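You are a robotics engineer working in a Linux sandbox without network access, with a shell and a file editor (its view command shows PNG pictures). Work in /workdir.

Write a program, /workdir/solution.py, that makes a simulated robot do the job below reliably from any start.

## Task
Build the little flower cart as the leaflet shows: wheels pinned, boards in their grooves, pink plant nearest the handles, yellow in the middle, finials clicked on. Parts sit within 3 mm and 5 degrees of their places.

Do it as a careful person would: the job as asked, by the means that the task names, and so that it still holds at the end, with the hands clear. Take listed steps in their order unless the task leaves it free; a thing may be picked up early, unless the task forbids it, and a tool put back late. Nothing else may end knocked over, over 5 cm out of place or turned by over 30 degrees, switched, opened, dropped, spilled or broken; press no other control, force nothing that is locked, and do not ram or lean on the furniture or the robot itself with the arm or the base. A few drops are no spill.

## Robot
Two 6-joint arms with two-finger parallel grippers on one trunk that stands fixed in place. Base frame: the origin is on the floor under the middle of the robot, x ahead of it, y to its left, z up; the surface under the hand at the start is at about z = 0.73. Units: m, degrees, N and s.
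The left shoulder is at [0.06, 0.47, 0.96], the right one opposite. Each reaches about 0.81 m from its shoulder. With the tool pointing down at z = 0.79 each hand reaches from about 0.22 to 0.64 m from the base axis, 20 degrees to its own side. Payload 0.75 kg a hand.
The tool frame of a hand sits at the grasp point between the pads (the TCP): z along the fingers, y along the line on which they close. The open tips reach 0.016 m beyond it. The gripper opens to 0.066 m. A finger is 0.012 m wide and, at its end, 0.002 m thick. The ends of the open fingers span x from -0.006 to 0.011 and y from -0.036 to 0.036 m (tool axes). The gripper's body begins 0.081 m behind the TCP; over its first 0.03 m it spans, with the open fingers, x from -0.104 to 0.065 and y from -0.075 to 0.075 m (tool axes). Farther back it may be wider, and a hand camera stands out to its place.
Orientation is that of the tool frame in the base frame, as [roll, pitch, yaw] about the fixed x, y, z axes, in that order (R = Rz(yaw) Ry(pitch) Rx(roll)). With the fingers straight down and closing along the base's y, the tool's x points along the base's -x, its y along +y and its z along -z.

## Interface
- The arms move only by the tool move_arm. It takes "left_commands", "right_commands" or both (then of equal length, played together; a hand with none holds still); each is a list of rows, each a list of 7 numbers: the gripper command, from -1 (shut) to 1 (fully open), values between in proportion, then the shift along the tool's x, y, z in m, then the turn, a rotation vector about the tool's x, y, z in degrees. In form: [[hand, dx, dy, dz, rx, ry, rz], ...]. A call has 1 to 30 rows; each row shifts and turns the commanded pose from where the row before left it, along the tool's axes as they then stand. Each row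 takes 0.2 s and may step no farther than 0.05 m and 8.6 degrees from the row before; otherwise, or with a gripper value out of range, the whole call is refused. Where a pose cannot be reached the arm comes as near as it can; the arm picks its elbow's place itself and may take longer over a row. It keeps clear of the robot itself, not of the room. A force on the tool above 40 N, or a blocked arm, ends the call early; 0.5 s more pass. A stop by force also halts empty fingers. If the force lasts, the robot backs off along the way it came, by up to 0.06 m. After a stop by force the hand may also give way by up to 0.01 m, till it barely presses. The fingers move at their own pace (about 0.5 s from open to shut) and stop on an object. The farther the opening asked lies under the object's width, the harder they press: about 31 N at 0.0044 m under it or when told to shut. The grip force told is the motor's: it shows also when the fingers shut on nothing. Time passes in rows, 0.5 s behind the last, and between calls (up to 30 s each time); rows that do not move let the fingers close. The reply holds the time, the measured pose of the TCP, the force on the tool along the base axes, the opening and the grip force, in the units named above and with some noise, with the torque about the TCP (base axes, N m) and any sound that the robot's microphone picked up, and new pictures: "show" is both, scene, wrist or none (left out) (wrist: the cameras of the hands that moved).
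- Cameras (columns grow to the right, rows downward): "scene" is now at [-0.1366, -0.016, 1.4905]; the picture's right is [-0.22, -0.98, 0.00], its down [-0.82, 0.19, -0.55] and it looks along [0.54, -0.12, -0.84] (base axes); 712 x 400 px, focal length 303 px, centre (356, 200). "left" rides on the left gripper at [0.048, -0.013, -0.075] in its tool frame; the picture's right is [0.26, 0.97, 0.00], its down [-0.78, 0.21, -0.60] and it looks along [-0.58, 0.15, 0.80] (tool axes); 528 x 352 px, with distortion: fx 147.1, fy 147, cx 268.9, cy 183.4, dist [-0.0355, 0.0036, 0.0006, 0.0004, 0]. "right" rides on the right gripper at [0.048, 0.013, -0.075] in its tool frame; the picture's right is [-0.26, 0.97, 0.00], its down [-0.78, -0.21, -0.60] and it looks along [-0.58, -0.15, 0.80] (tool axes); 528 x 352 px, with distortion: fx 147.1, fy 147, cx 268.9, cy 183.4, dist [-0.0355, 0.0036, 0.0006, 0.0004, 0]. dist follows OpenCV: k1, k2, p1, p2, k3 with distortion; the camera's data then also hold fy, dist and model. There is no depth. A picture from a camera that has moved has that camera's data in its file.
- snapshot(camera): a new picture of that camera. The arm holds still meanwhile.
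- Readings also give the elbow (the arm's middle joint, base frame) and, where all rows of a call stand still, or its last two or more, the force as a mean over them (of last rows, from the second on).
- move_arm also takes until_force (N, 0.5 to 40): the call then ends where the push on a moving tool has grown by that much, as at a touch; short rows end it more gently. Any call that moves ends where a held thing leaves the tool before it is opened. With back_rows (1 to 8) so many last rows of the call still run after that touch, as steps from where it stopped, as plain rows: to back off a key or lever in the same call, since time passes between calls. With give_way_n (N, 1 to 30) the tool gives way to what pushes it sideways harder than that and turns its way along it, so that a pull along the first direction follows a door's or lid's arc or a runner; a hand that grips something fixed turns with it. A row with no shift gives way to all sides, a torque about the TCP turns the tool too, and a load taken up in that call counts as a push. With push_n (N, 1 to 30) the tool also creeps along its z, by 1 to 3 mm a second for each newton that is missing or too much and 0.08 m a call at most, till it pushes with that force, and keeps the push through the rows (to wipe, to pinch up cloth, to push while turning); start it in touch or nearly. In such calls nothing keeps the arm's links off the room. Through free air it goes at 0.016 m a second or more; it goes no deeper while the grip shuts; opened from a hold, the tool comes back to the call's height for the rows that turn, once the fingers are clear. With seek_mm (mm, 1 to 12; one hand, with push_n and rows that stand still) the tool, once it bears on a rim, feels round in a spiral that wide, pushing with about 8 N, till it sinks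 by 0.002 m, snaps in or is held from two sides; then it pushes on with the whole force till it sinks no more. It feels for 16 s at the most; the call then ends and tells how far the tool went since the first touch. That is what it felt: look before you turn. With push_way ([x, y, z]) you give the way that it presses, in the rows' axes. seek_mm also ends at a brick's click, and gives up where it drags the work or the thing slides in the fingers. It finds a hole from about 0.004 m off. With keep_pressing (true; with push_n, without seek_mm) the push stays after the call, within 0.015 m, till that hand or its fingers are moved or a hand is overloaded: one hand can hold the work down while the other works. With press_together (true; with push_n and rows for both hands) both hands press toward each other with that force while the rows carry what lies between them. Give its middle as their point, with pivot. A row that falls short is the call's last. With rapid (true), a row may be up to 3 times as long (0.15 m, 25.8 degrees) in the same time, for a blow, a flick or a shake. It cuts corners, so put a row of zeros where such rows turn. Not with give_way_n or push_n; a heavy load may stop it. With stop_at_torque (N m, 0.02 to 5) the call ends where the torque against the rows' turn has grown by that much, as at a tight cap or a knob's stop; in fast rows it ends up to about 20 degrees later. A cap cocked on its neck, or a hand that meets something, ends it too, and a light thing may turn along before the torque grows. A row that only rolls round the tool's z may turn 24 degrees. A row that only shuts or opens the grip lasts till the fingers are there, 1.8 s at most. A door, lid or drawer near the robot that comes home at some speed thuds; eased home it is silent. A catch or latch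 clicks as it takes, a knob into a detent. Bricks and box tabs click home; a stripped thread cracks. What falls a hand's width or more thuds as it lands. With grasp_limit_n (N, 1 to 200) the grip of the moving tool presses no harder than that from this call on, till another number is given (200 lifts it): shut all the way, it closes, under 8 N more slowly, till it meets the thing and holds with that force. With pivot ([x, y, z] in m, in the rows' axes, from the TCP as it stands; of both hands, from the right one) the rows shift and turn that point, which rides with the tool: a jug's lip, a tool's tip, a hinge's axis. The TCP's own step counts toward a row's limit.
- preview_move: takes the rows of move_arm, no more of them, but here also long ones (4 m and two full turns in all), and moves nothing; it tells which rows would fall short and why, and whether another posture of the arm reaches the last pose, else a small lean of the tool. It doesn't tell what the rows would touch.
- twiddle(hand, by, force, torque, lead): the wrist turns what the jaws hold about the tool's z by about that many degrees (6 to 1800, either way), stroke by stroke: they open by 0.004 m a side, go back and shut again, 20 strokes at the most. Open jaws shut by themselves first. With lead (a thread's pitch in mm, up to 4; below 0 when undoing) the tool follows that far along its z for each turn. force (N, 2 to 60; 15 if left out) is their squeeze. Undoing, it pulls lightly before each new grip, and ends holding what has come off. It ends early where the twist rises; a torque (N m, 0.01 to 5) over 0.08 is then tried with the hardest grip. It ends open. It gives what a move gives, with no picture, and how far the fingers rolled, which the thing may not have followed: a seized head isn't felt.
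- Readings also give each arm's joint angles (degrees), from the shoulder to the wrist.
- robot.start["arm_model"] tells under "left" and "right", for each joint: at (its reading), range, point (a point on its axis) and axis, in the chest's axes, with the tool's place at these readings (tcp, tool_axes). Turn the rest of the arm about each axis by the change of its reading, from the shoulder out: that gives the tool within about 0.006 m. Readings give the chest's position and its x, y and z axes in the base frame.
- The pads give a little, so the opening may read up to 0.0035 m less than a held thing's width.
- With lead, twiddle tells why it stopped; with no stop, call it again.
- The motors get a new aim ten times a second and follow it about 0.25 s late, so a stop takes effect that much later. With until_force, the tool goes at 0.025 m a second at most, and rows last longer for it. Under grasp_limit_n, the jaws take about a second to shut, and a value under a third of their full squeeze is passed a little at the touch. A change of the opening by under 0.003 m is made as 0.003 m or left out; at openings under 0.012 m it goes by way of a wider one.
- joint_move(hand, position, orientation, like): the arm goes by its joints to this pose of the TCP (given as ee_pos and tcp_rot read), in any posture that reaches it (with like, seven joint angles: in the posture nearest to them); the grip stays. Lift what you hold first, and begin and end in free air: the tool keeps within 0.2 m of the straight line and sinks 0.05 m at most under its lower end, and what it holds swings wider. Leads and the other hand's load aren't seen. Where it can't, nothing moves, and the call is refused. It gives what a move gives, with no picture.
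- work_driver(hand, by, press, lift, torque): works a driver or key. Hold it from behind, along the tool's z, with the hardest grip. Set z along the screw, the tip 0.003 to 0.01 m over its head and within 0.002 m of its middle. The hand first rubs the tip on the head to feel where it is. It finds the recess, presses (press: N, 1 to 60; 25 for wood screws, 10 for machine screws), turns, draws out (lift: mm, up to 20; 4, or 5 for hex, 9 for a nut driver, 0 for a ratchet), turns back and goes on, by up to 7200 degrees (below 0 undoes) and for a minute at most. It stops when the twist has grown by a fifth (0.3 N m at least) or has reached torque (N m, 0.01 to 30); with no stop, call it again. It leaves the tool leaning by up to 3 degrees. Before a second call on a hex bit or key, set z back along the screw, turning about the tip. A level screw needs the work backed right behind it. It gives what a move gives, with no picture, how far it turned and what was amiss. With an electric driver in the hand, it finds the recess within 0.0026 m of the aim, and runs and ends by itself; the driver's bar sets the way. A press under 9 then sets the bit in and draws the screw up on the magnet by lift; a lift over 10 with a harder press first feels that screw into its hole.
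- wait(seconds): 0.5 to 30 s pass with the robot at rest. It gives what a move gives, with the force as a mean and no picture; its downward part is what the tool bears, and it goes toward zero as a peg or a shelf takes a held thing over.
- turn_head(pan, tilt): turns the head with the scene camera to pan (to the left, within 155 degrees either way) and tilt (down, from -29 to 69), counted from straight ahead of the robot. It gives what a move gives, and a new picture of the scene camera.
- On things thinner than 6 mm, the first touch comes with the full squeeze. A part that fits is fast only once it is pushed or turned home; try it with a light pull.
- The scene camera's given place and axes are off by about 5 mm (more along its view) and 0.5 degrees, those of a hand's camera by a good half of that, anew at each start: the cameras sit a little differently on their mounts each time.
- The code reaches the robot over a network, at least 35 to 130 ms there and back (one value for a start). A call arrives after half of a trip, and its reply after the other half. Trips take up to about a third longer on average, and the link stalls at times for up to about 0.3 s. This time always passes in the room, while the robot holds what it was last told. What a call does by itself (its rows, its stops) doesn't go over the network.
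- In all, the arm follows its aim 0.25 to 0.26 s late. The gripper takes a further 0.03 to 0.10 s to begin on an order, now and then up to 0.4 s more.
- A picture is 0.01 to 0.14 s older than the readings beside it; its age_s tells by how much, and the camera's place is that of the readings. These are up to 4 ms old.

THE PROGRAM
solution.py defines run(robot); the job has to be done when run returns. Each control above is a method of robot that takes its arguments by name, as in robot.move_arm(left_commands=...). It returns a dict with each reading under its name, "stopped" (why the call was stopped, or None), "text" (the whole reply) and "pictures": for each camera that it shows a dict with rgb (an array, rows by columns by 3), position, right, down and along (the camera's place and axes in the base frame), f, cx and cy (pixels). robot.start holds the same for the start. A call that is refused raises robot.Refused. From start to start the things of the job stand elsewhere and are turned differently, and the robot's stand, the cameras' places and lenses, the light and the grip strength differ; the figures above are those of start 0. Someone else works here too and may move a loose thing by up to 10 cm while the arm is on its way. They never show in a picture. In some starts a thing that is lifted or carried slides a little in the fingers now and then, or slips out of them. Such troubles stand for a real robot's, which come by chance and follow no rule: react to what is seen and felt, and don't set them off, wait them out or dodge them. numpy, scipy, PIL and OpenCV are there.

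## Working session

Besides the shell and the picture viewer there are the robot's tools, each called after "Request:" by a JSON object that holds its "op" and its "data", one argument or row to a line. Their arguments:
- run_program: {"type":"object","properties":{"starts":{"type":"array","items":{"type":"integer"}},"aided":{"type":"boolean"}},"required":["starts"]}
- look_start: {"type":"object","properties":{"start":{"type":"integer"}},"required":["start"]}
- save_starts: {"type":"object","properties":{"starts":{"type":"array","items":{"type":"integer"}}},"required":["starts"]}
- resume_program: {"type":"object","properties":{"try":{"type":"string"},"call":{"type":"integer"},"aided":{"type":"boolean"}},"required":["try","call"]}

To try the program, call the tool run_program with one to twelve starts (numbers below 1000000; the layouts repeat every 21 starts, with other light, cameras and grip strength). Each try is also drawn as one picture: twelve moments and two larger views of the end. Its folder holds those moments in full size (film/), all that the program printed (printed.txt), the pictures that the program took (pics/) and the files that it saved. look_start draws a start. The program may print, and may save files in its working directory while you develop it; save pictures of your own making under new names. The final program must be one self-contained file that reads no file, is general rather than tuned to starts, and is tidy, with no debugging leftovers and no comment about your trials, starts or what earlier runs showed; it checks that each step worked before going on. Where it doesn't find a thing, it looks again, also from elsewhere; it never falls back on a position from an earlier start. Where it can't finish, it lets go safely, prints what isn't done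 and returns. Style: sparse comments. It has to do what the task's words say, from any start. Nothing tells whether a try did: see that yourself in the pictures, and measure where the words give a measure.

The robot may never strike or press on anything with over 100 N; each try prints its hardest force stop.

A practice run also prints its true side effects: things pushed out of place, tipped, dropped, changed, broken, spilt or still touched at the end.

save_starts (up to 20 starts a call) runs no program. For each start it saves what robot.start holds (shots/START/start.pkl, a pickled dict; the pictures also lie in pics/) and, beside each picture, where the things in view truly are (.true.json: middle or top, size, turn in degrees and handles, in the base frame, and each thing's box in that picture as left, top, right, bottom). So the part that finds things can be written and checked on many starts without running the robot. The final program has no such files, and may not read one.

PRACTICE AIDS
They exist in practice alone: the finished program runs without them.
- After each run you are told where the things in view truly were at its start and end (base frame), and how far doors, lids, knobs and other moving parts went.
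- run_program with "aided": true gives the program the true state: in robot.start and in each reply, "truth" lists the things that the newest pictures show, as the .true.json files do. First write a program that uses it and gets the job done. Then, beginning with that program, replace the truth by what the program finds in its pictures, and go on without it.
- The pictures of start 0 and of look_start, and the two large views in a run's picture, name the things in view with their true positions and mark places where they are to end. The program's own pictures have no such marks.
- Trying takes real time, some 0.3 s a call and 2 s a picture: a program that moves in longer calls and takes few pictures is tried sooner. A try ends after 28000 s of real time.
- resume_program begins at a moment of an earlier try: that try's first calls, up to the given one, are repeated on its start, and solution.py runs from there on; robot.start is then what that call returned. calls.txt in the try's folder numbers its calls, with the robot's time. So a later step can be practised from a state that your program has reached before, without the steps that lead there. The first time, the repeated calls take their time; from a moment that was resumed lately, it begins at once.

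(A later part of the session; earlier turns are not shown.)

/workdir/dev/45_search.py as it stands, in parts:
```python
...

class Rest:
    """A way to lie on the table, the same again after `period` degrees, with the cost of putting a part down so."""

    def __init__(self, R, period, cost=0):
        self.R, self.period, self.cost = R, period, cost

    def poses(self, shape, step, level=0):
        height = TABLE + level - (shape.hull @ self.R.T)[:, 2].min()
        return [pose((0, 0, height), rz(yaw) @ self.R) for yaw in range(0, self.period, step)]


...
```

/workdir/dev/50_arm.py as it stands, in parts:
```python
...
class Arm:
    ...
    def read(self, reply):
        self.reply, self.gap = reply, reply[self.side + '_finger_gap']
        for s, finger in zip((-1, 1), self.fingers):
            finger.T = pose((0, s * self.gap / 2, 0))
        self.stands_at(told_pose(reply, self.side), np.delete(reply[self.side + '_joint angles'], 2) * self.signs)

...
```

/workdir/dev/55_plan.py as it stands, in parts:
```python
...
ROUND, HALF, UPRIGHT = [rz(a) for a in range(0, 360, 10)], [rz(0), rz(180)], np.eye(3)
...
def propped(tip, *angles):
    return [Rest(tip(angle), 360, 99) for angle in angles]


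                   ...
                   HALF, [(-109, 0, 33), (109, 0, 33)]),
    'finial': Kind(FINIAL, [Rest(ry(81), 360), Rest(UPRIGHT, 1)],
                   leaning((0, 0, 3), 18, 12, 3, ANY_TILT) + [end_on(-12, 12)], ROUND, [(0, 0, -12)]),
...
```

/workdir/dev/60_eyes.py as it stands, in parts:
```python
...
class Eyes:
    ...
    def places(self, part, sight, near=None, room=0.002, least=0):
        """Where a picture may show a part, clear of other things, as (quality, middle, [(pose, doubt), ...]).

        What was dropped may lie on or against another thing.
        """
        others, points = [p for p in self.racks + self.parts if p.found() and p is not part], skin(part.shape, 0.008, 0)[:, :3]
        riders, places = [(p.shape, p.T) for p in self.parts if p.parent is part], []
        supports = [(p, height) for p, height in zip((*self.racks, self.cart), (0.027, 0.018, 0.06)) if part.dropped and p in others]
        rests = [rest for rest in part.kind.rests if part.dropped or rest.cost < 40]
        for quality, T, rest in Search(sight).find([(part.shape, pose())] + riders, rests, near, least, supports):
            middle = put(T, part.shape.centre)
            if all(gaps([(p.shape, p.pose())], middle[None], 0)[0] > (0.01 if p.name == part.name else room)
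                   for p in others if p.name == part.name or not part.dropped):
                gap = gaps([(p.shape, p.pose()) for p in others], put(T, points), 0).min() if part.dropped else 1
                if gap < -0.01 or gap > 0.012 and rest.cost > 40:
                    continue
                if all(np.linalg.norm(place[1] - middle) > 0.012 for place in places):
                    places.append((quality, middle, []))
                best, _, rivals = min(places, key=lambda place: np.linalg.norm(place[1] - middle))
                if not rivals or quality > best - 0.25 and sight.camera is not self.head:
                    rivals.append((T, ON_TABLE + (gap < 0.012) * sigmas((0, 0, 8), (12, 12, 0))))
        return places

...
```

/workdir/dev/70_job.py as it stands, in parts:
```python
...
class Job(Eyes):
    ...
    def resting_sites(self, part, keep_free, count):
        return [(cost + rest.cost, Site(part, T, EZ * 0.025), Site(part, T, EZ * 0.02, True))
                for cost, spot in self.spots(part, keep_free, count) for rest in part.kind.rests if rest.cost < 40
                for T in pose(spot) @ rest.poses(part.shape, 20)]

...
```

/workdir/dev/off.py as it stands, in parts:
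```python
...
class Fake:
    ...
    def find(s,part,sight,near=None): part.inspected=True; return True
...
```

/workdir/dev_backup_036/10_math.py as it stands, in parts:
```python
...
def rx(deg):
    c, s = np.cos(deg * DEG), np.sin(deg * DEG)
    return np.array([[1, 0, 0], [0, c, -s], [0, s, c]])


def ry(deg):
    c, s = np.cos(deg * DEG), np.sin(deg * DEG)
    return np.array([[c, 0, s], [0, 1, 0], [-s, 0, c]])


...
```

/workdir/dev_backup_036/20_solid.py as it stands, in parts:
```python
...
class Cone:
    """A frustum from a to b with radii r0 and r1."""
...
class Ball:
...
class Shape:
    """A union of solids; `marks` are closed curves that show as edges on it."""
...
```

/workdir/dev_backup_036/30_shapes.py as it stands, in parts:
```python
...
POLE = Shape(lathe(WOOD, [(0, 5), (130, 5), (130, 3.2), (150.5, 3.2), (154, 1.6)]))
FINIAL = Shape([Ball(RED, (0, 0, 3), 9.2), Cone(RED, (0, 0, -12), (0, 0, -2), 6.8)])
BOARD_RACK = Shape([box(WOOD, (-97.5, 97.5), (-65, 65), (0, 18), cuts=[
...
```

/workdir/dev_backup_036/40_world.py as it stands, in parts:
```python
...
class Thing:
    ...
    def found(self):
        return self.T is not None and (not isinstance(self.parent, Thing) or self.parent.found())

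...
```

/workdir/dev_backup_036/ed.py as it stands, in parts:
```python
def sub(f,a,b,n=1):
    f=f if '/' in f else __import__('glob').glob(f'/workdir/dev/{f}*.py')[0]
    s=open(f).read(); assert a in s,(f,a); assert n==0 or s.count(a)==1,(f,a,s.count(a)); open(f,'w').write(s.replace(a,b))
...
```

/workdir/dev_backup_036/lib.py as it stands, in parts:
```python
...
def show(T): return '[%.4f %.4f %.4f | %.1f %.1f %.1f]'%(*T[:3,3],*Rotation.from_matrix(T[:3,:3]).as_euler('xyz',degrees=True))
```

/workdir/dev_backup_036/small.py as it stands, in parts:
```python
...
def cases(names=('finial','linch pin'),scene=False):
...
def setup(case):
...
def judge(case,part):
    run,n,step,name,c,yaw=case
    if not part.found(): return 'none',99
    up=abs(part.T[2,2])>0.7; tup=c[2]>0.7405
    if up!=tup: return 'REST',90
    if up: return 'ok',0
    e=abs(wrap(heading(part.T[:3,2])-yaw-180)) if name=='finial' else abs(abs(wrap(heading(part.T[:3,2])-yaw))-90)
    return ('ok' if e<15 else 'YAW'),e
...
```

```bash
cd /workdir && cat dev/25_edges.py; sed -n 1,279p dev/20_solid.py
```

```text
# ---------------------------------------------------------------- model edges against picture edges

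def shade(colour, normal):
    return np.log(COLOURS[colour] * (0.63 + 0.37 * normal[..., 2:]) + 25)


class Edges:
    """The visible edge points of some of the bodies, with the step in colour expected across each."""

    def __init__(self, view, cam, bodies, wanted):
        eye, lines = cam[:3, 3], []
        for k, (shape, T) in enumerate(bodies[i] for i in wanted):
            far = max(np.linalg.norm(put(T, shape.centre) - eye), 0.08)
            step = 2.0 ** (round(2 * np.log2(3 * far / view.f[0])) / 2)
            local, tangent = shape.outline(put(inv(T), eye), step)
            lines.append((np.full(len(local), k), local, *put(inv(cam) @ T, [local, local + tangent * step / 100])))
        owner, local, p, beside = map(np.concatenate, zip(*lines))
        uv = view.project(p)
        run = (view.project(beside) - uv) * 100
        keep = view.shows(p) & (np.linalg.norm(run, axis=1) > 0.3)
        owner, local, uv, run, far = owner[keep], local[keep], uv[keep], run[keep], np.linalg.norm(p[keep], axis=1)
        normal, body = unit(run) @ [[0, 1], [-1, 0]], np.take(wanted, owner)

        def look(k, side):
            at = np.r_[uv[k] - side * normal[k], uv[k] + side * normal[k]]
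            return zip(*(np.split(x, 2) for x in cast(bodies, eye, view.rays(at) @ cam[:3, :3].T)))

        (ta, ca, na, wa), (tb, cb, nb, wb) = look(slice(None), 0.06)
        slack = 0.001 + far * 0.012
        on = ((wa == body) & (abs(ta - far) < slack)) | ((wb == body) & (abs(tb - far) < slack))
        marked = (ca != cb) | ((abs(ta - tb) > 0.004) | ((na * nb).sum(1) < 0.75)) & (ca != BRASS)
        k = np.flatnonzero(on & marked & (np.minimum(ta, tb) > far - slack) & ((ca != BLACK) | (cb != BLACK)))
        (_, ca2, na2, _), (_, cb2, nb2, _) = look(k, 1.7)
        ca, cb, na, nb = ca[k], cb[k], na[k], nb[k]
        clean = (ca == ca2) & (cb == cb2) & ((na * na2).sum(1) > 0.45) & ((nb * nb2).sum(1) > 0.45)
        change = shade(cb, np.where(clean[:, None], nb2, nb)) - shade(ca, np.where(clean[:, None], na2, na))
        light = change.mean(1, keepdims=True)
        hue, unknown = change - light, (ca * cb == UNKNOWN) & (np.maximum(ca, cb) != BLACK)
        tint = np.linalg.norm(hue, axis=1)
        self.either = np.where(unknown, tint < 0.25, (tint < 0.12) & (abs(light[:, 0]) < 0.2))
        self.shiny = ((ca == BRASS) | (cb == BRASS)) & (np.maximum(ca, cb) != BLACK)
        self.way = unit(np.where(self.either[:, None], 1, hue + 0.3 * light * ~(unknown | self.shiny)[:, None]))
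        self.expected = np.maximum((change * self.way).sum(1), 0.2)
        self.weight = np.minimum(np.linalg.norm(run[k], axis=1) / 3, 1) * np.where(clean, 1, 0.3) / (1 + self.either)
        self.owner, self.local, self.uv, self.normal = owner[k], local[k], uv[k], normal[k]
        self.seen = np.bincount(self.owner, self.weight, len(wanted))
        self.trust = self.weight / (1 + self.seen[self.owner] / 150)

    def match(self, view, reach):
        """Three candidate offsets (px along the normal) for each point, and their strengths."""
        steps, n = np.arange(-2 * reach - 1, 2 * reach + 2) / 2, self.normal[:, None]
        at = self.uv[:, None] + n * steps[:, None]
        s = ((view.sample(view.log, at + n) - view.sample(view.log, at - n)) * self.way[:, None]).sum(-1)
        s = np.where(self.either[:, None], abs(s), s)
        s = s / (abs(s) + 0.35 * self.expected[:, None])
        peak = np.where((s[:, 1:-1] >= s[:, :-2]) & (s[:, 1:-1] > s[:, 2:]), s[:, 1:-1], 0)
        best = np.argsort(-peak, 1)[:, :3]
        strength, where = np.take_along_axis(peak, best, 1), steps[1:-1][best]
        fine = where[..., None] + np.arange(-5, 6) / 2
        at = self.uv[:, None, None] + n[:, None] * fine[..., None]
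        raw = view.sample(view.linear, at)
        if self.shiny.any():
            raw[self.shiny] = np.einsum('nijk,nk->nij', view.sample(view.log, at[self.shiny]), self.way[self.shiny])[..., None]
        slope = ((raw[:, :, 4:] - raw[:, :, :-4]) * (raw[:, :, 8:9] - raw[:, :, 2:3])).sum(-1)
        j = slope[..., 1:-1].argmax(-1)[..., None]
        a, b, c = (np.take_along_axis(slope, j + i, -1)[..., 0] for i in range(3))
        sub = np.clip(0.5 * (a - c) / np.minimum(a - 2 * b + c, -1e-12), -1, 1)
        return where + (j[..., 0] - 2 + sub) / 2, np.where(strength > 0.3, strength, 0)


class Fit:
    """Nudges a camera and some bodies (six numbers each in y, prior covariance `spread`) till the edges agree.

    `riders` are the bodies that move with the camera. `match` is the share of the edges that was found.
    """

    def __init__(self, view, cam, bodies, wanted, spread, riders):
        self.view, self.cam, self.bodies, self.wanted, self.riders = view, cam, bodies, wanted, riders
        self.spread = self.after = spread
        self.firm, self.y = np.linalg.inv(spread), np.zeros(len(spread))
        self.match = self.score = self.vague = 0.0
        self.matches, self.good = np.zeros(len(wanted)), np.zeros(len(wanted), bool)
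        self.trace()

    def placed(self, y):
        return nudged(self.cam, y[:6]), [nudged(self.bodies[i][1], d) for i, d in zip(self.wanted, y[6:].reshape(-1, 6))]

    def trace(self):
        cam, poses = self.placed(self.y)
        bodies = [(shape, poses[self.wanted.index(i)] if i in self.wanted else cam @ inv(self.cam) @ T if i in self.riders else T)
                  for i, (shape, T) in enumerate(self.bodies)]
        self.edges = Edges(self.view, cam, bodies, self.wanted)
        self.seen = self.edges.seen.sum()

    def pixels(self, y):
        """Where the edge points fall for y, and how they move with it."""
        (cam, poses), e, n = self.placed(y), self.edges, len(self.edges.owner)
        T = np.array(poses)[e.owner]
        points = np.einsum('nij,nj->ni', T[:, :3, :3], e.local) + T[:, :3, 3]
        p = put(inv(cam), points)
        uv = self.view.project(p)
        D = np.stack([self.view.project(p + 1e-5 * axis) - uv for axis in cam[:3, :3]], -1) / 1e-5
        J = np.zeros((n, 2, len(poses) + 1, 6))
        J[:, :, 0] = -np.concatenate([D, cross((points - cam[:3, 3])[:, None], D)], -1)
        J[np.arange(n), :, e.owner + 1] = np.concatenate([D, cross((points - T[:, :3, 3])[:, None], D)], -1)
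        return uv, J.reshape(n, 2, len(y))

    def refine(self, y, reach, scales):
        """Robust least squares on the picture's edges within reach (px); returns y and its score."""
        e = self.edges
        e.uv = self.pixels(y)[0]
        found, strength = e.match(self.view, reach)
        rows = np.arange(len(found))
        for scale in scales:
            uv, J = self.pixels(y)
            J = np.einsum('nij,ni->nj', J, e.normal)
            miss = found - ((uv - e.uv) * e.normal).sum(1)[:, None]
            like = strength ** 2 / (1 + (miss / scale) ** 2) ** 2
            best = like.argmax(1)
            self.miss, self.like = miss[rows, best], like[rows, best]
            w = e.trust * self.like / max(scale, 0.6) ** 2
            self.after = np.linalg.inv(self.firm + (J.T * w) @ J)
            y = y + self.after @ (J.T @ (w * self.miss) - self.firm @ y)
        return y, (e.weight * self.like).sum() - 0.5 * y @ self.firm @ y

    def settle(self, y):
        if self.vague > 4:
            y = self.refine(y, 7, (4, 3))[0]
        return self.refine(self.refine(y, 4, (2.5, 1.5))[0], 2, (1, 0.8))

    def foreseen(self, trust=1.0):
        """The covariance that a good picture would leave."""
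        J = np.einsum('nij,ni->nj', self.pixels(self.y)[1], self.edges.normal)
        return np.linalg.inv(self.firm + trust * (J.T * self.edges.trust) @ J)

    def guesses(self, root, weights, tries):
        """A few well separated values of y that suit the picture, by an annealed random search along the columns of root."""
        rng, e = np.random.default_rng(1), self.edges
        k = rng.choice(len(weights), min(np.count_nonzero(weights), 250), replace=False, p=weights / weights.sum())
        uv, J = self.pixels(self.y)
        across = np.einsum('nij,ni->nj', J[k], e.normal[k]) @ root / np.sqrt(len(k))
        _, size, modes = np.linalg.svd(across, full_matrices=False)
        self.vague = max(self.vague, size[0])
        if size[0] < 1:
            return []
        size, root = size[size > 0.4], root @ modes[size > 0.4].T
        move = (J[k] @ root).reshape(-1, len(size))
        probe = (e.normal[k][:, :, None] * e.way[k][:, None]).reshape(-1, 6).astype(np.float32)
        blurs = [blur for blur in (4, 4, 3, 3, 2, 2, 1.5, 1.5, 1) if blur < max(size[0] * 0.7, 1.6)]
        z = rng.normal(size=(50 + int(tries * min(1, size[0] / 8) ** 1.5), len(size))) * 1.5 * (size > min(blurs[0] / 2, size[0] / 3))
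        for blur in blurs:
            at = uv[k] + (z @ move.T).reshape(len(z), -1, 2)
            s = sum(np.einsum('ijk,jk->ij', self.view.sample(g, at), probe[:, 3 * i:3 * i + 3])
                    for i, g in enumerate(self.view.slopes(blur)))
            s = np.where(e.either[k], abs(s), s)
            score = (s / (abs(s) + 0.35 * e.expected[k])).mean(1) - 0.002 * (z * z).sum(1)
            rest, kept = z[np.argsort(-score)[:300]], []
            while len(rest) and len(kept) < 6 * blur:
                kept.append(rest[0])
                rest = rest[np.linalg.norm((rest - rest[0]) * size, axis=1) > blur]
            z = np.repeat(kept, 40, 0)
            jitter = rng.normal(size=z.shape) * np.minimum(0.6 * blur / size, 0.7) * (rng.random(z.shape) < size / blur)
            z += jitter * (np.arange(len(z)) % 40 > 0)[:, None]
        return [self.y + root @ z for z in kept[:4]]

    def choose(self, trials):
        self.y = max(trials, key=lambda trial: trial[1])[0]

    def polish(self):
        e = self.edges
        self.y, self.score = self.refine(self.y, 3, (1.2, 0.8, 0.6, 0.5))
        hit = (self.like > 0.04) & (abs(self.miss) < 0.8)
        hits, total = (np.bincount(e.owner, e.weight ** 2 * counted, len(e.seen)) for counted in (hit, 1))
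        self.match, self.matches = hits.sum() / total.sum(), hits / (total + 1e-9)

    def run(self, tries=2500):
        if self.seen > 2:
            self.choose(map(self.settle, [self.y] + self.guesses(np.linalg.cholesky(self.spread), self.edges.trust, tries)))
            self.trace()
        if self.seen <= 2:
            return self
        self.polish()
        e = self.edges
        if self.vague > 3:
            for k in np.flatnonzero((self.matches < 0.75) & (e.seen > 12) & (len(e.seen) > 1)):
                own = slice(6 * k + 6, 6 * k + 12)
                root = 1.3 * np.eye(len(self.y))[:, own] @ np.linalg.cholesky(np.linalg.inv(self.firm[own, own]))
                guesses = self.guesses(root, e.trust * (e.owner == k), tries)[:2]
                self.choose(self.refine(y, 3, (2, 1.2, 0.8)) for y in [self.y] + guesses)
            self.choose([self.refine(self.y, 2, (1, 0.8)), self.settle(self.y)])
            self.polish()
        self.good = (e.seen > 3) & (self.matches > min(0.38 + 0.02 * self.vague, 0.55))
        self.good &= e.seen[self.good].sum() > max(min(3 + 2 * self.vague, 30), 0.25 * self.seen)
        if self.good.any() and not self.good[e.owner].all():
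            e.trust *= self.good[e.owner]
            self.y = self.refine(self.y, 2, (0.6, 0.5))[0]
        return self


# ---------------------------------------------------------------- solid models (sizes in mm)

(UNKNOWN, GREY, WHITE, WOOD, RED, BRASS, SAGE, GREEN, CLAY, PINK, YELLOW, PURPLE, DARK, BLACK) = range(14)
COLOURS = np.array([(120, 120, 112), (128, 127, 122), (194, 188, 176), (150, 116, 77), (135, 44, 37), (140, 105, 35),
                    (106, 128, 100), (56, 98, 62), (135, 70, 43), (205, 137, 146), (205, 168, 38), (85, 47, 124),
                    (42, 42, 28), (32, 32, 32)], float)
CORNERS = np.array(list(itertools.product((0, 1), repeat=3)))
FACES = [np.flatnonzero(CORNERS[:, axis] == end) for axis in range(3) for end in (0, 1)]
RIBS = [(i, j) for i, j in itertools.combinations(range(8), 2) if abs(CORNERS[i] - CORNERS[j]).sum() == 1]


class Block:
    """Joins two rectangles (z, x0, x1, y0, y1). `cuts` are solids taken out of it."""

    def __init__(self, colour, near, far, T=np.eye(4), cuts=(), edges=True):
        self.colour, self.cuts, self.edges = colour, cuts, edges
        self.hull = put(T, np.array([(s[1 + i], s[3 + j], s[0]) for s in (near, far) for i in (0, 1) for j in (0, 1)]) * MM)
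        quads = self.hull[FACES]
        normals = unit(cross(quads[:, 0] - quads[:, 3], quads[:, 1] - quads[:, 2]))
        self.normals = normals * np.sign((normals * (quads.mean(1) - self.hull.mean(0))).sum(1))[:, None]
        self.levels = (self.normals * quads[:, 0]).sum(1)

    def creases(self, step):
        return [stretch(self.hull[i], self.hull[j], step) for i, j in RIBS]

    def contours(self, eye, step):
        return []

    @staticmethod
    def pack(solids):
        return np.array([s.normals for s in solids]), np.array([s.levels for s in solids])

    @staticmethod
    def spans(eye, rays, normals, levels):
        rate = (rays @ normals.transpose(2, 1, 0).reshape(3, -1)).reshape(len(rays), 6, len(levels))
        t = (levels - normals @ eye).T / np.where(rate == 0, 1e-12, rate)
        return np.where(rate < 0, t, -np.inf).max(1), np.where(rate < 0, np.inf, t).min(1)

    @staticmethod
    def distance(points, normals, levels):
        d = (points @ normals.transpose(2, 1, 0).reshape(3, -1)).reshape(len(points), 3, 2, len(levels))
        d = (d - levels.T.reshape(3, 2, -1)).max(2)
        return np.sqrt((np.maximum(d, 0) ** 2).sum(1)) + np.minimum(d.max(1), 0)

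    @staticmethod
    def normal(at, normals, levels):
        return normals[np.arange(len(at)), ((normals * at[:, None]).sum(-1) - levels).argmax(1)]


def box(colour, xs, ys, zs, **more):
    return Block(colour, (zs[0], *xs, *ys), (zs[1], *xs, *ys), **more)


class Cone:
    """A frustum from a to b with radii r0 and r1."""

    def __init__(self, colour, a, b, r0, r1=None, cuts=(), edges=True):
        self.colour, self.cuts, self.edges = colour, cuts, edges
        a, b = np.multiply(a, MM), np.multiply(b, MM)
        self.T, self.length = pose(a, frame(b - a)), np.linalg.norm(b - a)
        self.r0, self.r1 = r0 * MM, (r0 if r1 is None else r1) * MM
        self.hull = put(self.T, np.concatenate([ring(r * 1.09, z, 8)[0] for r, z in ((self.r0, 0), (self.r1, self.length))]))

    def creases(self, step):
        rings = [ring(r, z, max(10, int(6.3 * r / step))) for r, z in ((self.r0, 0), (self.r1, self.length))]
        return [(put(self.T, p), t @ self.T[:3, :3].T) for p, t in rings]

    def contours(self, eye, step):
        e = put(inv(self.T), eye)
        c = np.clip((self.r0 + (self.r1 - self.r0) / self.length * e[2]) / max(np.hypot(*e[:2]), 1e-6), -1, 1)
        ways = [rz(heading(e) + sign * np.arccos(c) / DEG)[:, 0] for sign in (1, -1)]
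        return [stretch(put(self.T, u * self.r0), put(self.T, u * self.r1 + EZ * self.length), step) for u in ways]

    @staticmethod
    def pack(solids):
        return [np.array(x) for x in zip(*((s.T[:3, 3], s.T[:3, 2], s.length, s.r0, (s.r1 - s.r0) / s.length) for s in solids))]

    @staticmethod
    def spans(eye, rays, base, axis, length, r0, slope):
        o = eye - base
        oz, dz = (o * axis).sum(1), rays @ axis.T
        dz = np.where(abs(dz) < 1e-9, 1e-9, dz)
        r, dr = r0 + slope * oz, slope * dz
        a, b = 1 - dz * dz - dr * dr, rays @ o.T - oz * dz - r * dr
        a = np.where(abs(a) < 1e-12, 1e-12, a)
        disc = b * b - a * ((o * o).sum(1) - oz * oz - r * r)
        root = np.sqrt(abs(disc))
        lo = np.where((a < 0) & (dr <= 0), -np.inf, (-b - root) / a)
        hi = np.where((a < 0) & (dr > 0), np.inf, (-b + root) / a)
        t0, t1 = -oz / dz, (length - oz) / dz
        return np.where(disc > 0, np.maximum(lo, np.minimum(t0, t1)), np.inf), np.minimum(hi, np.maximum(t0, t1))

    @staticmethod
    def distance(points, base, axis, length, r0, slope):
        z = points @ axis.T - (base * axis).sum(1)
        square = (points ** 2).sum(1)[:, None] - 2 * points @ base.T + (base ** 2).sum(1) - z * z
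        side, end = np.sqrt(abs(square)) - r0 - slope * np.clip(z, 0, length), np.maximum(-z, z - length)
        return np.hypot(np.maximum(side, 0), np.maximum(end, 0)) + np.minimum(np.maximum(side, end), 0)

    @staticmethod
    def normal(at, base, axis, length, r0, slope):
        z = ((at - base) * axis).sum(1, keepdims=True)
        side = unit(unit(at - base - z * axis) - slope[:, None] * axis)
        return np.where(z < 1e-6, -axis, np.where(z > length[:, None] - 1e-6, axis, side))


class Ball:
    def __init__(self, colour, centre, r, edges=True):
        self.colour, self.cuts, self.edges = colour, (), edges
        self.centre, self.r = np.multiply(centre, MM), r * MM
        self.hull = self.centre + np.r_[np.eye(3), -np.eye(3), unit(CORNERS - 0.5)] * self.r

    def creases(self, step):
        return []

    def contours(self, eye, step):
        r, far, R = self.r, np.linalg.norm(eye - self.centre), frame(eye - self.centre)
        p, t = ring(r * np.sqrt(max(1 - (r / far) ** 2, 0)), r * r / far, max(16, int(6.3 * r / step)))
        return [(self.centre + p @ R.T, t @ R.T)]

    @staticmethod
    def pack(solids):
        return np.array([s.centre for s in solids]), np.array([s.r for s in solids])

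    @staticmethod
    def spans(eye, rays, centre, r):
        b = rays @ (eye - centre).T
        disc = b * b - ((eye - centre) ** 2).sum(1) + r * r
        return np.where(disc > 0, -b - np.sqrt(abs(disc)), np.inf), -b + np.sqrt(abs(disc))

    @staticmethod
    def distance(points, centre, r):
        return np.linalg.norm(points[:, None] - centre, axis=-1) - r

    @staticmethod
    def normal(at, centre, r):
        return unit(at - centre)


def lathe(colour, profile, **more):
    """Cones along z through a profile of (z, r)."""
    return [Cone(colour, (0, 0, z0), (0, 0, z1), r0, r1, **more)
            for (z0, r0), (z1, r1) in zip(profile, profile[1:]) if z0 != z1]


def ring(r, z, n):
    a = (np.arange(n) + 0.5) * 2 * np.pi / n
    c, s, o = np.cos(a), np.sin(a), np.zeros(n)
    return np.stack([r * c, r * s, o + z], 1), np.stack([-s, c, o], 1)


def stretch(a, b, step):
    n = max(1, int(np.linalg.norm(b - a) / step + 0.37))
    t = (np.arange(n)[:, None] + 0.5) / n
    return a + t * (b - a), np.repeat(unit(b - a)[None], n, 0)


def grouped(solids):
    kinds = [(kind, [i for i, s in enumerate(solids) if isinstance(s, kind)]) for kind in (Block, Cone, Ball)]
    return [(kind, np.array(k), kind.pack([solids[i] for i in k])) for kind, k in kinds if k]


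class Shape:
    """A union of solids; `marks` are closed curves that show as edges on it."""

    def __init__(self, solids, marks=()):
        self.solids, self.marks, self.outlines = solids, marks, {}
        self.all = solids + list({id(c): c for s in solids for c in s.cuts}.values())
        self.cut_by = [(i, self.all.index(c)) for i, s in enumerate(solids) for c in s.cuts]
        self.groups, self.filled = grouped(self.all), grouped(solids)
        self.colour = np.array([s.colour for s in self.all])
        self.hull = np.concatenate([s.hull for s in solids])
        self.low, self.high = self.hull.min(0), self.hull.max(0)
        self.centre = (self.low + self.high) / 2
        self.radius = np.linalg.norm(self.hull - self.centre, axis=1).max() + MM

    def cast(self, eye, rays):
        """Distance, colour and normal where rays from eye first meet the shape."""
        n, m = len(rays), len(self.solids)
        t0, t1 = np.empty((2, n, len(self.all)))
        for kind, k, data in self.groups:
            t0[:, k], t1[:, k] = kind.spans(eye, rays, *data)
        t0[t0 > t1] = np.inf
        t, face = t0[:, :m].copy(), np.tile(np.arange(m), (n, 1))
        for i, c in self.cut_by * 2:
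            inside = (t0[:, c] - 1e-6 <= t[:, i]) & (t[:, i] < t1[:, c])
            t[inside, i], face[inside, i] = t1[inside, c], c
        t[(t > t1[:, :m] - 1e-5) | (t < 0.002)] = np.inf
        first = t.argmin(1)
        t, face, normal = t[np.arange(n), first], face[np.arange(n), first], np.zeros((n, 3))
        for kind, k, data in self.groups:
            hit = np.flatnonzero(np.isin(face, k) & (t < np.inf))
            normal[hit] = kind.normal(eye + rays[hit] * t[hit, None], *(x[np.searchsorted(k, face[hit])] for x in data))
        return t, self.colour[face], normal * np.where(face == first, 1, -1)[:, None]

    def outline(self, eye, step):
        """Points and tangents on all edges and on the round solids' contours as seen from eye."""
        if step not in self.outlines:
            lines = [(np.zeros((0, 3)),) * 2] + [line for s in self.all if s.edges for line in s.creases(step)]
            lines += [(loop * MM, unit(np.roll(loop, -1, 0) - np.roll(loop, 1, 0))) for loop in self.marks]
            self.outlines[step] = [np.concatenate(x) for x in zip(*lines)]
        lines = [self.outlines[step]] + [line for s in self.solids if s.edges for line in s.contours(eye, step)]
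        return [np.concatenate(x) for x in zip(*lines)]

    def distance(self, points):
        """How far each point lies outside the shape; holes count as filled."""
        return np.min([kind.distance(points, *data).min(1) for kind, _, data in self.filled], 0)


def cast(bodies, eye, rays):
    """What rays from eye meet among (shape, pose) bodies on the table: distance, colour, normal, body."""
    t = np.where(rays[:, 2] < -1e-6, (TABLE - 2e-4 - eye[2]) / np.minimum(rays[:, 2], -1e-6), 9.0)
    colour, normal = np.where(t < 1.6, GREY, UNKNOWN), np.tile(EZ, (len(rays), 1))
    which = np.full(len(rays), -1)
    for i, (shape, T) in enumerate(bodies):
        to = put(T, shape.centre) - eye
        along = rays @ to
        k = np.flatnonzero((to @ to - along ** 2 < shape.radius ** 2) & (along > -shape.radius))
        if len(k):
            ti, ci, ni = shape.cast(put(inv(T), eye), rays[k] @ T[:3, :3])
            near = ti < t[k]
            k = k[near]
            t[k], colour[k], normal[k], which[k] = ti[near], ci[near], ni[near] @ T[:3, :3].T, i
    return t, colour, normal, which


# ---------------------------------------------------------------- pictures

class View:
    """A picture with its lens; points are given in the camera's axes (right, down, along)."""

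    def __init__(self, picture):
        self.rgb = np.asarray(picture['rgb'])[..., :3].astype(np.float32)
        self.f = np.array([picture['f'], picture.get('fy', picture['f'])], float)
        self.c = np.array([picture['cx'], picture['cy']], float) - 0.5
        self.dist = np.array(picture.get('dist', np.zeros(5)), float)
        R = np.stack([picture['right'], picture['down'], picture['along']], 1)
        self.told = pose(picture['position'], Rotation.from_matrix(R).as_matrix())
        self.size = np.array(self.rgb.shape[1::-1])
        self.log = cv2.GaussianBlur(np.log(self.rgb + 25), (0, 0), 0.6)
        self.linear = (self.rgb / 255) ** 2.2
        self.blurred = {}

    def slopes(self, blur):
        if blur not in self.blurred:
            image = cv2.GaussianBlur(self.log, (0, 0), blur)
            self.blurred[blur] = [cv2.Sobel(image, -1, *way, scale=0.25 * blur) for way in ((1, 0), (0, 1))]
        return self.blurred[blur]

    def warp(self, xy):
        k1, k2, p1, p2, k3 = self.dist
        x, y = xy[..., 0], xy[..., 1]
        r2 = np.minimum(x * x + y * y, 7)
        k = 1 + r2 * (k1 + r2 * (k2 + r2 * k3))
        return np.stack([x * k + 2 * p1 * x * y + p2 * (r2 + 2 * x * x),
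                         y * k + p1 * (r2 + 2 * y * y) + 2 * p2 * x * y], -1)

    def project(self, points):
        return self.warp(points[..., :2] / np.maximum(points[..., 2:], 1e-3)) * self.f + self.c

    def rays(self, pixels):
        target = (np.asarray(pixels, float) - self.c) / self.f
        xy = target.copy()
        for _ in range(8 if self.dist.any() else 0):
            xy += 1.08 * (target - self.warp(xy))
        return unit(np.concatenate([xy, np.ones_like(xy[..., :1])], -1))

    def shows(self, points, border=3):
        uv = self.project(points)
        return (points[..., 2] > 0.01) & ((uv > border) & (uv < self.size - 1 - border)).all(-1)

    @staticmethod
    def sample(image, uv):
        flat = uv.reshape(-1, 2).astype(np.float32)
        flat = np.r_[flat, np.zeros((-len(flat) % 512 or 512, 2), np.float32)].reshape(-1, 512, 2)
        out = cv2.remap(image, flat, None, cv2.INTER_LINEAR, borderMode=cv2.BORDER_REPLICATE)
        return out.reshape((-1,) + image.shape[2:])[:uv.size // 2].reshape(uv.shape[:-1] + image.shape[2:])
```

```bash
cd /workdir && cat dev/build.py dev/ed.py; cat > dev/small2.py <<'E'
__name__='x'
exec(open('/workdir/dev/small.py').read())
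C=[c for c in cases(('finial',)) if not (c[0]=='038_start7' and c[1]>1610)]; k=int(sys.argv[1]); res=[]
for i,case in list(enumerate(C))[k::2]:
    try: job,part,s=setup(case)
    except Exception as e: continue
    t=time.time(); s.lines=[]
    job.find(part,s,np.array(case[4])); r=judge(case,part); res.append(r)
    if r[0]!='ok' or r[1]>8: print(i,case[0],case[1],case[3],case[4],r[0],'%.0f'%r[1],part.inspected,' '.join(s.lines),'%.1fs'%(time.time()-t),flush=True)
print(len(res),collections.Counter(r[0] for r in res),'median',np.median([r[1] for r in res]))
if k==0:
  for n,c in ((1626,(0.51,0.145,0.742)),(1631,(0.51,0.145,0.742)),(2380,(0.322,0.24,0.742))):
    job,part,s=setup(('038_start7',n,15,'finial',np.array(c),0)); s.lines=[]; job.find(part,s,np.array(c)); print(n,part.found() and show(part.T),' '.join(s.lines))
E
(OMP_NUM_THREADS=1 python dev/small2.py 0 > /tmp/s0.txt 2>&1 &  OMP_NUM_THREADS=1 python dev/small2.py 1 > /tmp/s1.txt 2>&1; wait); cat /tmp/s0.txt /tmp/s1.txt | cut -c1-200
```

```text
"""build.py [final] [last=N] [resume=RUN:STEP] [verbose=1] [hook=file] [states=1]"""
import sys,glob,pickle,base64,zlib
o=dict(a.split('=') if '=' in a else (a,1) for a in sys.argv[1:])
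src=''.join(open(f).read() for f in sorted(glob.glob('/workdir/dev/[0-9][0-9]_*.py')))
if 'final' not in o:
    src+=open('/workdir/dev/wrap.py').read()+'\nLAST=%s; VERBOSE=%s; SAVE_STATES=%s; RESUME=HOOK=None\n'%(o.get('last',99),o.get('verbose',0),o.get('states',0))
    if 'resume' in o:
        r,s=o['resume'].split(':'); f=glob.glob(f'/workdir/runs/{r}*/ck{int(s):02d}.pkl')[0]; b=open(f,'rb').read()
        print(f,'call',pickle.loads(b)[0]); src+='import base64,zlib\nRESUME=pickle.loads(zlib.decompress(base64.b64decode(%r)))\n'%base64.b64encode(zlib.compress(b))
    if 'hook' in o: src+=open(o['hook']).read()
compile(src,'solution.py','exec'); open('/workdir/solution.py','w').write(src)
def sub(f,a,b,n=1):
    f=f if '/' in f else __import__('glob').glob(f'/workdir/dev/{f}*.py')[0]
    s=open(f).read(); assert a in s,(f,a); assert n==0 or s.count(a)==1,(f,a,s.count(a)); open(f,'w').write(s.replace(a,b))
def cut(f,a,b,new):
    """replace from the start of a up to (not including) b"""
    f=f if '/' in f else __import__('glob').glob(f'/workdir/dev/{f}*.py')[0]
    s=open(f).read(); assert s.count(a)==1,(f,a,s.count(a)); i=s.index(a); j=s.index(b,i+1) if b else len(s); open(f,'w').write(s[:i]+new+s[j:])
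52 034_start35 1676 finial [0.642, 0.518, 0.74] REST 90 False <finial [2.5, 2.4, 3.3, 3.3]> finial 0.76/13~0.3 ; (finial 0.41) 0.5s
54 034_start35 1871 finial [0.625, 0.547, 0.739] REST 90 False <finial [2.0, 1.6]> finial 0.73/11~0.5 ; (finial 0.47) 0.4s
86 038_start13 1857 finial [0.722, 0.356, 0.739] YAW 103 True <finial [4.8, 4.6, 0.7, 0.7]> finial 0.96/23~0.3 ; (finial 0.62) 0.5s
45 Counter({'ok': 42, 'REST': 2, 'YAW': 1}) median 1.2287040534912421
1626 [508.4 150.8 742.0 | -0.0 -0.0 4.0] <finial [3.5, 3.7]> finial 0.81/16~0.5 ; (finial 0.56)
1631 [512.2 149.7 738.6 | 0.0 81.0 171.9] <finial [3.2, 2.9, 4.4, 4.3]> finial 0.63/24~0.9 ; (finial 0.46)
2380 [322.0 239.9 742.0 | -0.0 -0.0 -12.0] <finial [4.0, 4.0, 2.6]> finial 0.85/20~0.3 ; (finial 0.55)
33 032_start3 2027 finial [0.576, 0.433, 0.739] YAW 63 True <finial [6.9, 6.4, 7.0, 2.3, 2.0, 1.9]> finial 1.00/25~0.2 ; (finial 0.66) 0.7s
41 034_start21 1373 finial [0.601, 0.041, 0.739] YAW 81 True <finial [2.2, 1.9, 4.2, 4.1]> finial 0.75/25~0.4 ; (finial 0.67) 0.6s
53 034_start35 1838 finial [0.626, 0.55, 0.739] REST 90 False <finial [2.0, 2.2, 2.5, 2.1]> finial 0.69/13~0.7 ; (finial 0.44) 0.6s
44 Counter({'ok': 41, 'YAW': 2, 'REST': 1}) median 0.7132420094985008
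```

```bash
cd /workdir && cat dev/lib.py | head -5; cp -r dev dev_backup_039 && python - <<'E'
exec(open('/workdir/dev/ed.py').read())
sub('30',"FINIAL = Shape([Ball(RED, (0, 0, 3), 9.2), Cone(RED, (0, 0, -12), (0, 0, -2), 6.8)])",
 "FINIAL = Shape([Ball(RED, (0, 0, 3), 9.2), Cone(RED, (0, 0, -12), (0, 0, -2), 6.8, cuts=[Cone(DARK, (0, 0, -12), (0, 0, -2), 3.4)])])")
sub('55',"[Rest(ry(81), 360), Rest(UPRIGHT, 1)],","[Rest(ry(81), 360), Rest(UPRIGHT, 1), Rest(rx(180), 1, 99)],")
E
(OMP_NUM_THREADS=1 python dev/small2.py 0 > /tmp/s0.txt 2>&1 &  OMP_NUM_THREADS=1 python dev/small2.py 1 > /tmp/s1.txt 2>&1; wait); cat /tmp/s0.txt /tmp/s1.txt | cut -c1-200
```

```text
import sys, json, glob, pickle, time
from PIL import Image
SRC=sorted(glob.glob('/workdir/dev/[0-9][0-9]_*.py'))
for f in SRC: exec(compile(open(f).read(),f,'exec'))
def load(path):
52 034_start35 1676 finial [0.642, 0.518, 0.74] REST 90 False <finial [2.5, 2.4, 3.3, 3.3]> finial 0.76/13~0.3 ; (finial 0.41) 0.6s
54 034_start35 1871 finial [0.625, 0.547, 0.739] REST 90 False <finial [2.0, 1.6]> finial 0.73/11~0.5 ; (finial 0.47) 0.4s
86 038_start13 1857 finial [0.722, 0.356, 0.739] YAW 103 True <finial [4.8, 4.6, 0.7, 0.7]> finial 0.96/23~0.3 ; (finial 0.62) 0.5s
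45 Counter({'ok': 42, 'REST': 2, 'YAW': 1}) median 1.212923416705678
1626 [508.4 150.8 742.0 | -0.0 -0.0 4.0] <finial [3.5, 3.7]> finial 0.81/16~0.5 ; (finial 0.56)
1631 [512.2 149.7 738.6 | 0.0 81.0 171.9] <finial [3.2, 2.9, 4.4, 4.3]> finial 0.63/24~0.9 ; (finial 0.46)
2380 [322.0 239.9 742.0 | -0.0 -0.0 -12.0] <finial [4.0, 4.0, 2.6]> finial 0.85/20~0.3 ; (finial 0.55)
33 032_start3 2027 finial [0.576, 0.433, 0.739] YAW 63 True <finial [6.9, 6.4, 7.0, 2.3, 2.0, 1.9]> finial 1.00/25~0.2 ; (finial 0.66) 0.7s
41 034_start21 1373 finial [0.601, 0.041, 0.739] YAW 81 True <finial [2.2, 1.9, 4.2, 4.1]> finial 0.75/25~0.4 ; (finial 0.67) 0.6s
53 034_start35 1838 finial [0.626, 0.55, 0.739] REST 90 False <finial [2.0, 2.2, 2.5, 2.1]> finial 0.69/13~0.7 ; (finial 0.44) 0.6s
44 Counter({'ok': 41, 'YAW': 2, 'REST': 1}) median 0.713242009497975
```

```bash
cd /workdir && python - <<'E'
exec(open('/workdir/dev/ed.py').read())
sub('55',"Rest(rx(180), 1, 99)],","Rest(rx(180), 1, FALLEN)],")
sub('55',"[Rest(tip(angle), 360, 99) for","[Rest(tip(angle), 360, PROPPED) for")
sub('45','''class Rest:
''','''FALLEN, PROPPED = 40, 50  # the costs of ways to lie that come only of a fall


class Rest:
''')
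sub('60',"if part.dropped or rest.cost < 40]","if part.dropped or rest.cost < FALLEN]")
sub('60',"gap > 0.012 and rest.cost > 40:","gap > 0.012 and rest.cost == PROPPED:")
sub('70',"in part.kind.rests if rest.cost < 40","in part.kind.rests if rest.cost < FALLEN")
E
cat > dev/small3.py <<'E'
__name__='x'
exec(open('/workdir/dev/small.py').read())
for n,c in ((1626,(0.51,0.145,0.742)),(1631,(0.51,0.145,0.742)),(1637,(0.51,0.145,0.742)),(2380,(0.322,0.24,0.742)),(2385,(0.322,0.24,0.742))):
    job,part,s=setup(('038_start7',n,15,'finial',np.array(c),0)); part.dropped=True; s.lines=[]; job.find(part,s,np.array(c)); print(n,part.found() and show(part.T),' '.join(s.lines))
C=[c for c in cases(('finial',)) if not (c[0]=='038_start7' and c[1]>1610)]; res=[]
for i,case in list(enumerate(C)):
    try: job,part,s=setup(case)
    except Exception as e: continue
    t=time.time(); s.lines=[]; part.dropped=True
    job.find(part,s,np.array(case[4])); r=judge(case,part); res.append(r)
    if r[0]!='ok' or r[1]>8: print(i,case[0],case[1],case[3],case[4],r[0],'%.0f'%r[1],part.inspected,' '.join(s.lines),'%.1fs'%(time.time()-t),flush=True)
print(len(res),collections.Counter(r[0] for r in res),'median',np.median([r[1] for r in res]))
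E
OMP_NUM_THREADS=1 python dev/small3.py | cut -c1-200; grep -n "RECOVER\|TAKE\|DROP\|gap\|find \|STOP\|RELEASED\|SKIP\|TRUTH" runs/038_start13/log.txt | grep -A12 "DROP finial" | cut -c1-170;  grep -A14 "^#1373" runs/034_start21/log.txt | cut -c1-170
```

```text
1626 [508.9 150.7 742.2 | 180.0 -0.0 -8.0] <finial [3.5, 5.8, 3.7]> finial 0.83/23~0.3 ; (finial 0.53)
1631 [509.3 150.1 742.2 | 180.0 -0.0 4.0] <finial [3.2, 2.9, 8.3, 8.0, 4.4, 4.3]> finial 0.95/34~0.5 ; (finial 0.61)
1637 [509.0 150.2 742.2 | 180.0 -0.0 -0.0] <finial [7.1, 2.3, 6.9, 2.2, 4.0, 4.4]> finial 0.80/34~0.2 ; (finial 0.55)
2380 [322.6 239.4 742.2 | -180.0 0.0 4.0] <finial [4.0, 4.0, 8.4, 7.7, 2.6]> finial 0.95/29~0.3 ; (finial 0.56)
2385 [322.3 239.2 742.2 | 180.0 0.0 -4.0] <finial [1.9, 1.7, 7.4, 7.5, 4.1, 4.2]> finial 0.94/34~0.4 ; (finial 0.40)
33 032_start3 2027 finial [0.576, 0.433, 0.739] YAW 63 True <finial [6.9, 6.4, 7.0, 2.3, 2.0, 1.9]> finial 1.00/25~0.2 ; (finial 0.66) 0.7s
41 034_start21 1373 finial [0.601, 0.041, 0.739] YAW 81 True <finial [2.2, 1.9, 4.2, 4.1, 1.6, 1.4]> finial 0.75/25~0.4 ; (finial 0.67) 0.6s
52 034_start35 1676 finial [0.642, 0.518, 0.74] REST 90 False <finial [3.1, 3.1, 2.5, 2.4, 3.3, 3.3]> finial 0.89/17~0.2 ; (finial 0.43) 0.6s
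53 034_start35 1838 finial [0.626, 0.55, 0.739] REST 90 False <finial [2.6, 2.5, 2.0, 2.2, 2.5, 2.1]> finial 0.65/17~0.5 ; (finial 0.44) 0.7s
54 034_start35 1871 finial [0.625, 0.547, 0.739] REST 90 False <finial [2.4, 2.0, 1.6]> finial 0.70/18~0.7 ; (finial 0.45) 0.4s
86 038_start13 1857 finial [0.722, 0.356, 0.739] YAW 103 True <finial [4.8, 4.6, 0.7, 0.7, 1.5, 0.9]> finial 0.96/23~0.3 ; (finial 0.62) 0.5s
89 Counter({'ok': 83, 'YAW': 3, 'REST': 3}) median 1.072436051722093
530:#1841 2505s DROP finial [691.7,363.9,758.7]
531:#1844 2508s gap 0.0
533:#1844 2508s RECOVER test drop
534:#1851 2524s TRUTH ball finial [722.,356.,739.] -176.0
535:#1851 2524s find finial [720.9 351.6 738.6 | -0.0 81.0 -124.6]
538:#1857 2537s find finial [720.7 352.9 738.6 | -0.0 81.0 -100.2]
540:#1857 2537s TAKE finial left cost 0.2 g19 skew 0 [320.2 238.8 738.6 | 0.0 -81.0 -39.8] tilt 1 1
542:#1874 2560s gap 16.7
546:#1899 2584s TAKE finial left cost 2.0 g2 skew 0 [322.2 238.4 738.6 | 0.0 -81.0 -120.0] tilt 33 48
548:#1915 2605s gap 16.5
566:#1966 2674s RELEASED finial [[0.4,0.2,1.3]] [-109.0 -0.2 61.4 | 0.0 0.0 10.0]
#1373 1658s find finial [605.8 48.6 738.6 | -0.0 81.0 -44.7]
  @1373 left: f1.00 {no 0.63>0.65} wheelR 0.89/94~0.6 !wheel 0.18/56~0.5 ; finial 0.75/25~0.4 ; (finial 0.67)
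#1373 1658s TAKE finial left cost 2.0 g15 skew 0 [596.3 484.5 738.6 | 0.0 81.0 122.4] tilt 25 56
  @1379 left: f0.98 boardR 0.84/157~1.8 chassi 0.60/23~3.3 ; finial 0.87/24~0.8 ; (finial 0.64)
#1387 1677s gap 16.3
  @1384 left: f0.97 boardR 0.89/125~0.4 chassi 0.65/17~0.7 ; finial 0.94/25~0.2 ; (finial 0.65)
#1399 1706s watch 2 232
  @1396 left: boardR 1.00/209~1.4 canopy 1.00/111~0.8 chassi 0.95/10~1.3 wheel 0.87/15~1.3 ; {no 0.56>0.67} finial 0.56/26~2.0 ;
  @1401 left: chassi 0.95/10~0.3 canopy 1.00/109~0.3 !pink 0.00/0~0.3 !yellow 0.00/0~0.3 !purple 0.00/0~0.3 !wheel 0.00/0~0.3 !pole 0.00/0~0.4 wheel 0.78/14~0.4 !pole 0.0
  @1403 right: chassi 0.60/51~1.8 canopy 0.97/228~1.8 !pink 0.00/0~1.7 !yellow 0.00/0~1.7 !purple 0.00/0~1.6 !wheel 0.36/7~1.6 !pole 0.00/0~1.6 !wheel 0.00/0~1.7 pole 0.8
#1403 1708s measure [[1.,-1.9,9.5]] doubt 0.97
  @1406 left: chassi 1.00/10~0.2 canopy 1.00/103~0.2 !pink 0.00/0~0.1 !yellow 0.00/0~0.2 !purple 0.00/0~0.2 !wheel 0.00/0~0.2 !pole 0.00/0~0.2 wheel 0.77/13~0.1 !pole 0.0
  @1408 right: chassi 0.55/52~0.0 canopy 0.96/227~0.1 !pink 0.00/0~0.0 !yellow 0.00/0~0.0 !purple 0.00/0~0.0 !wheel 0.37/7~0.0 !pole 0.00/0~0.1 !wheel 0.00/0~0.0 pole 0.8
#1408 1712s measure [[-0.3,-0.3,3.5]] doubt 0.83
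  @1416 left: chassi 0.90/11~0.6 canopy 1.00/100~0.6 !pink 0.00/0~0.6 !yellow 0.00/0~0.6 !purple 0.00/0~0.6 !wheel 0.00/0~0.7 !pole 0.00/0~0.7 wheel 0.71/12~0.6 !pole 0.0
  @1418 right: chassi 0.56/55~0.3 canopy 0.95/237~0.5 !pink 0.00/0~0.3 !yellow 0.00/0~0.3 !purple 0.00/0~0.3 wheel 0.54/7~0.2 !pole 0.00/0~0.3 !wheel 0.00/0~0.3 !pole 0.0
#1418 1720s touch [[0.1,0.1,-4.9]] 
```

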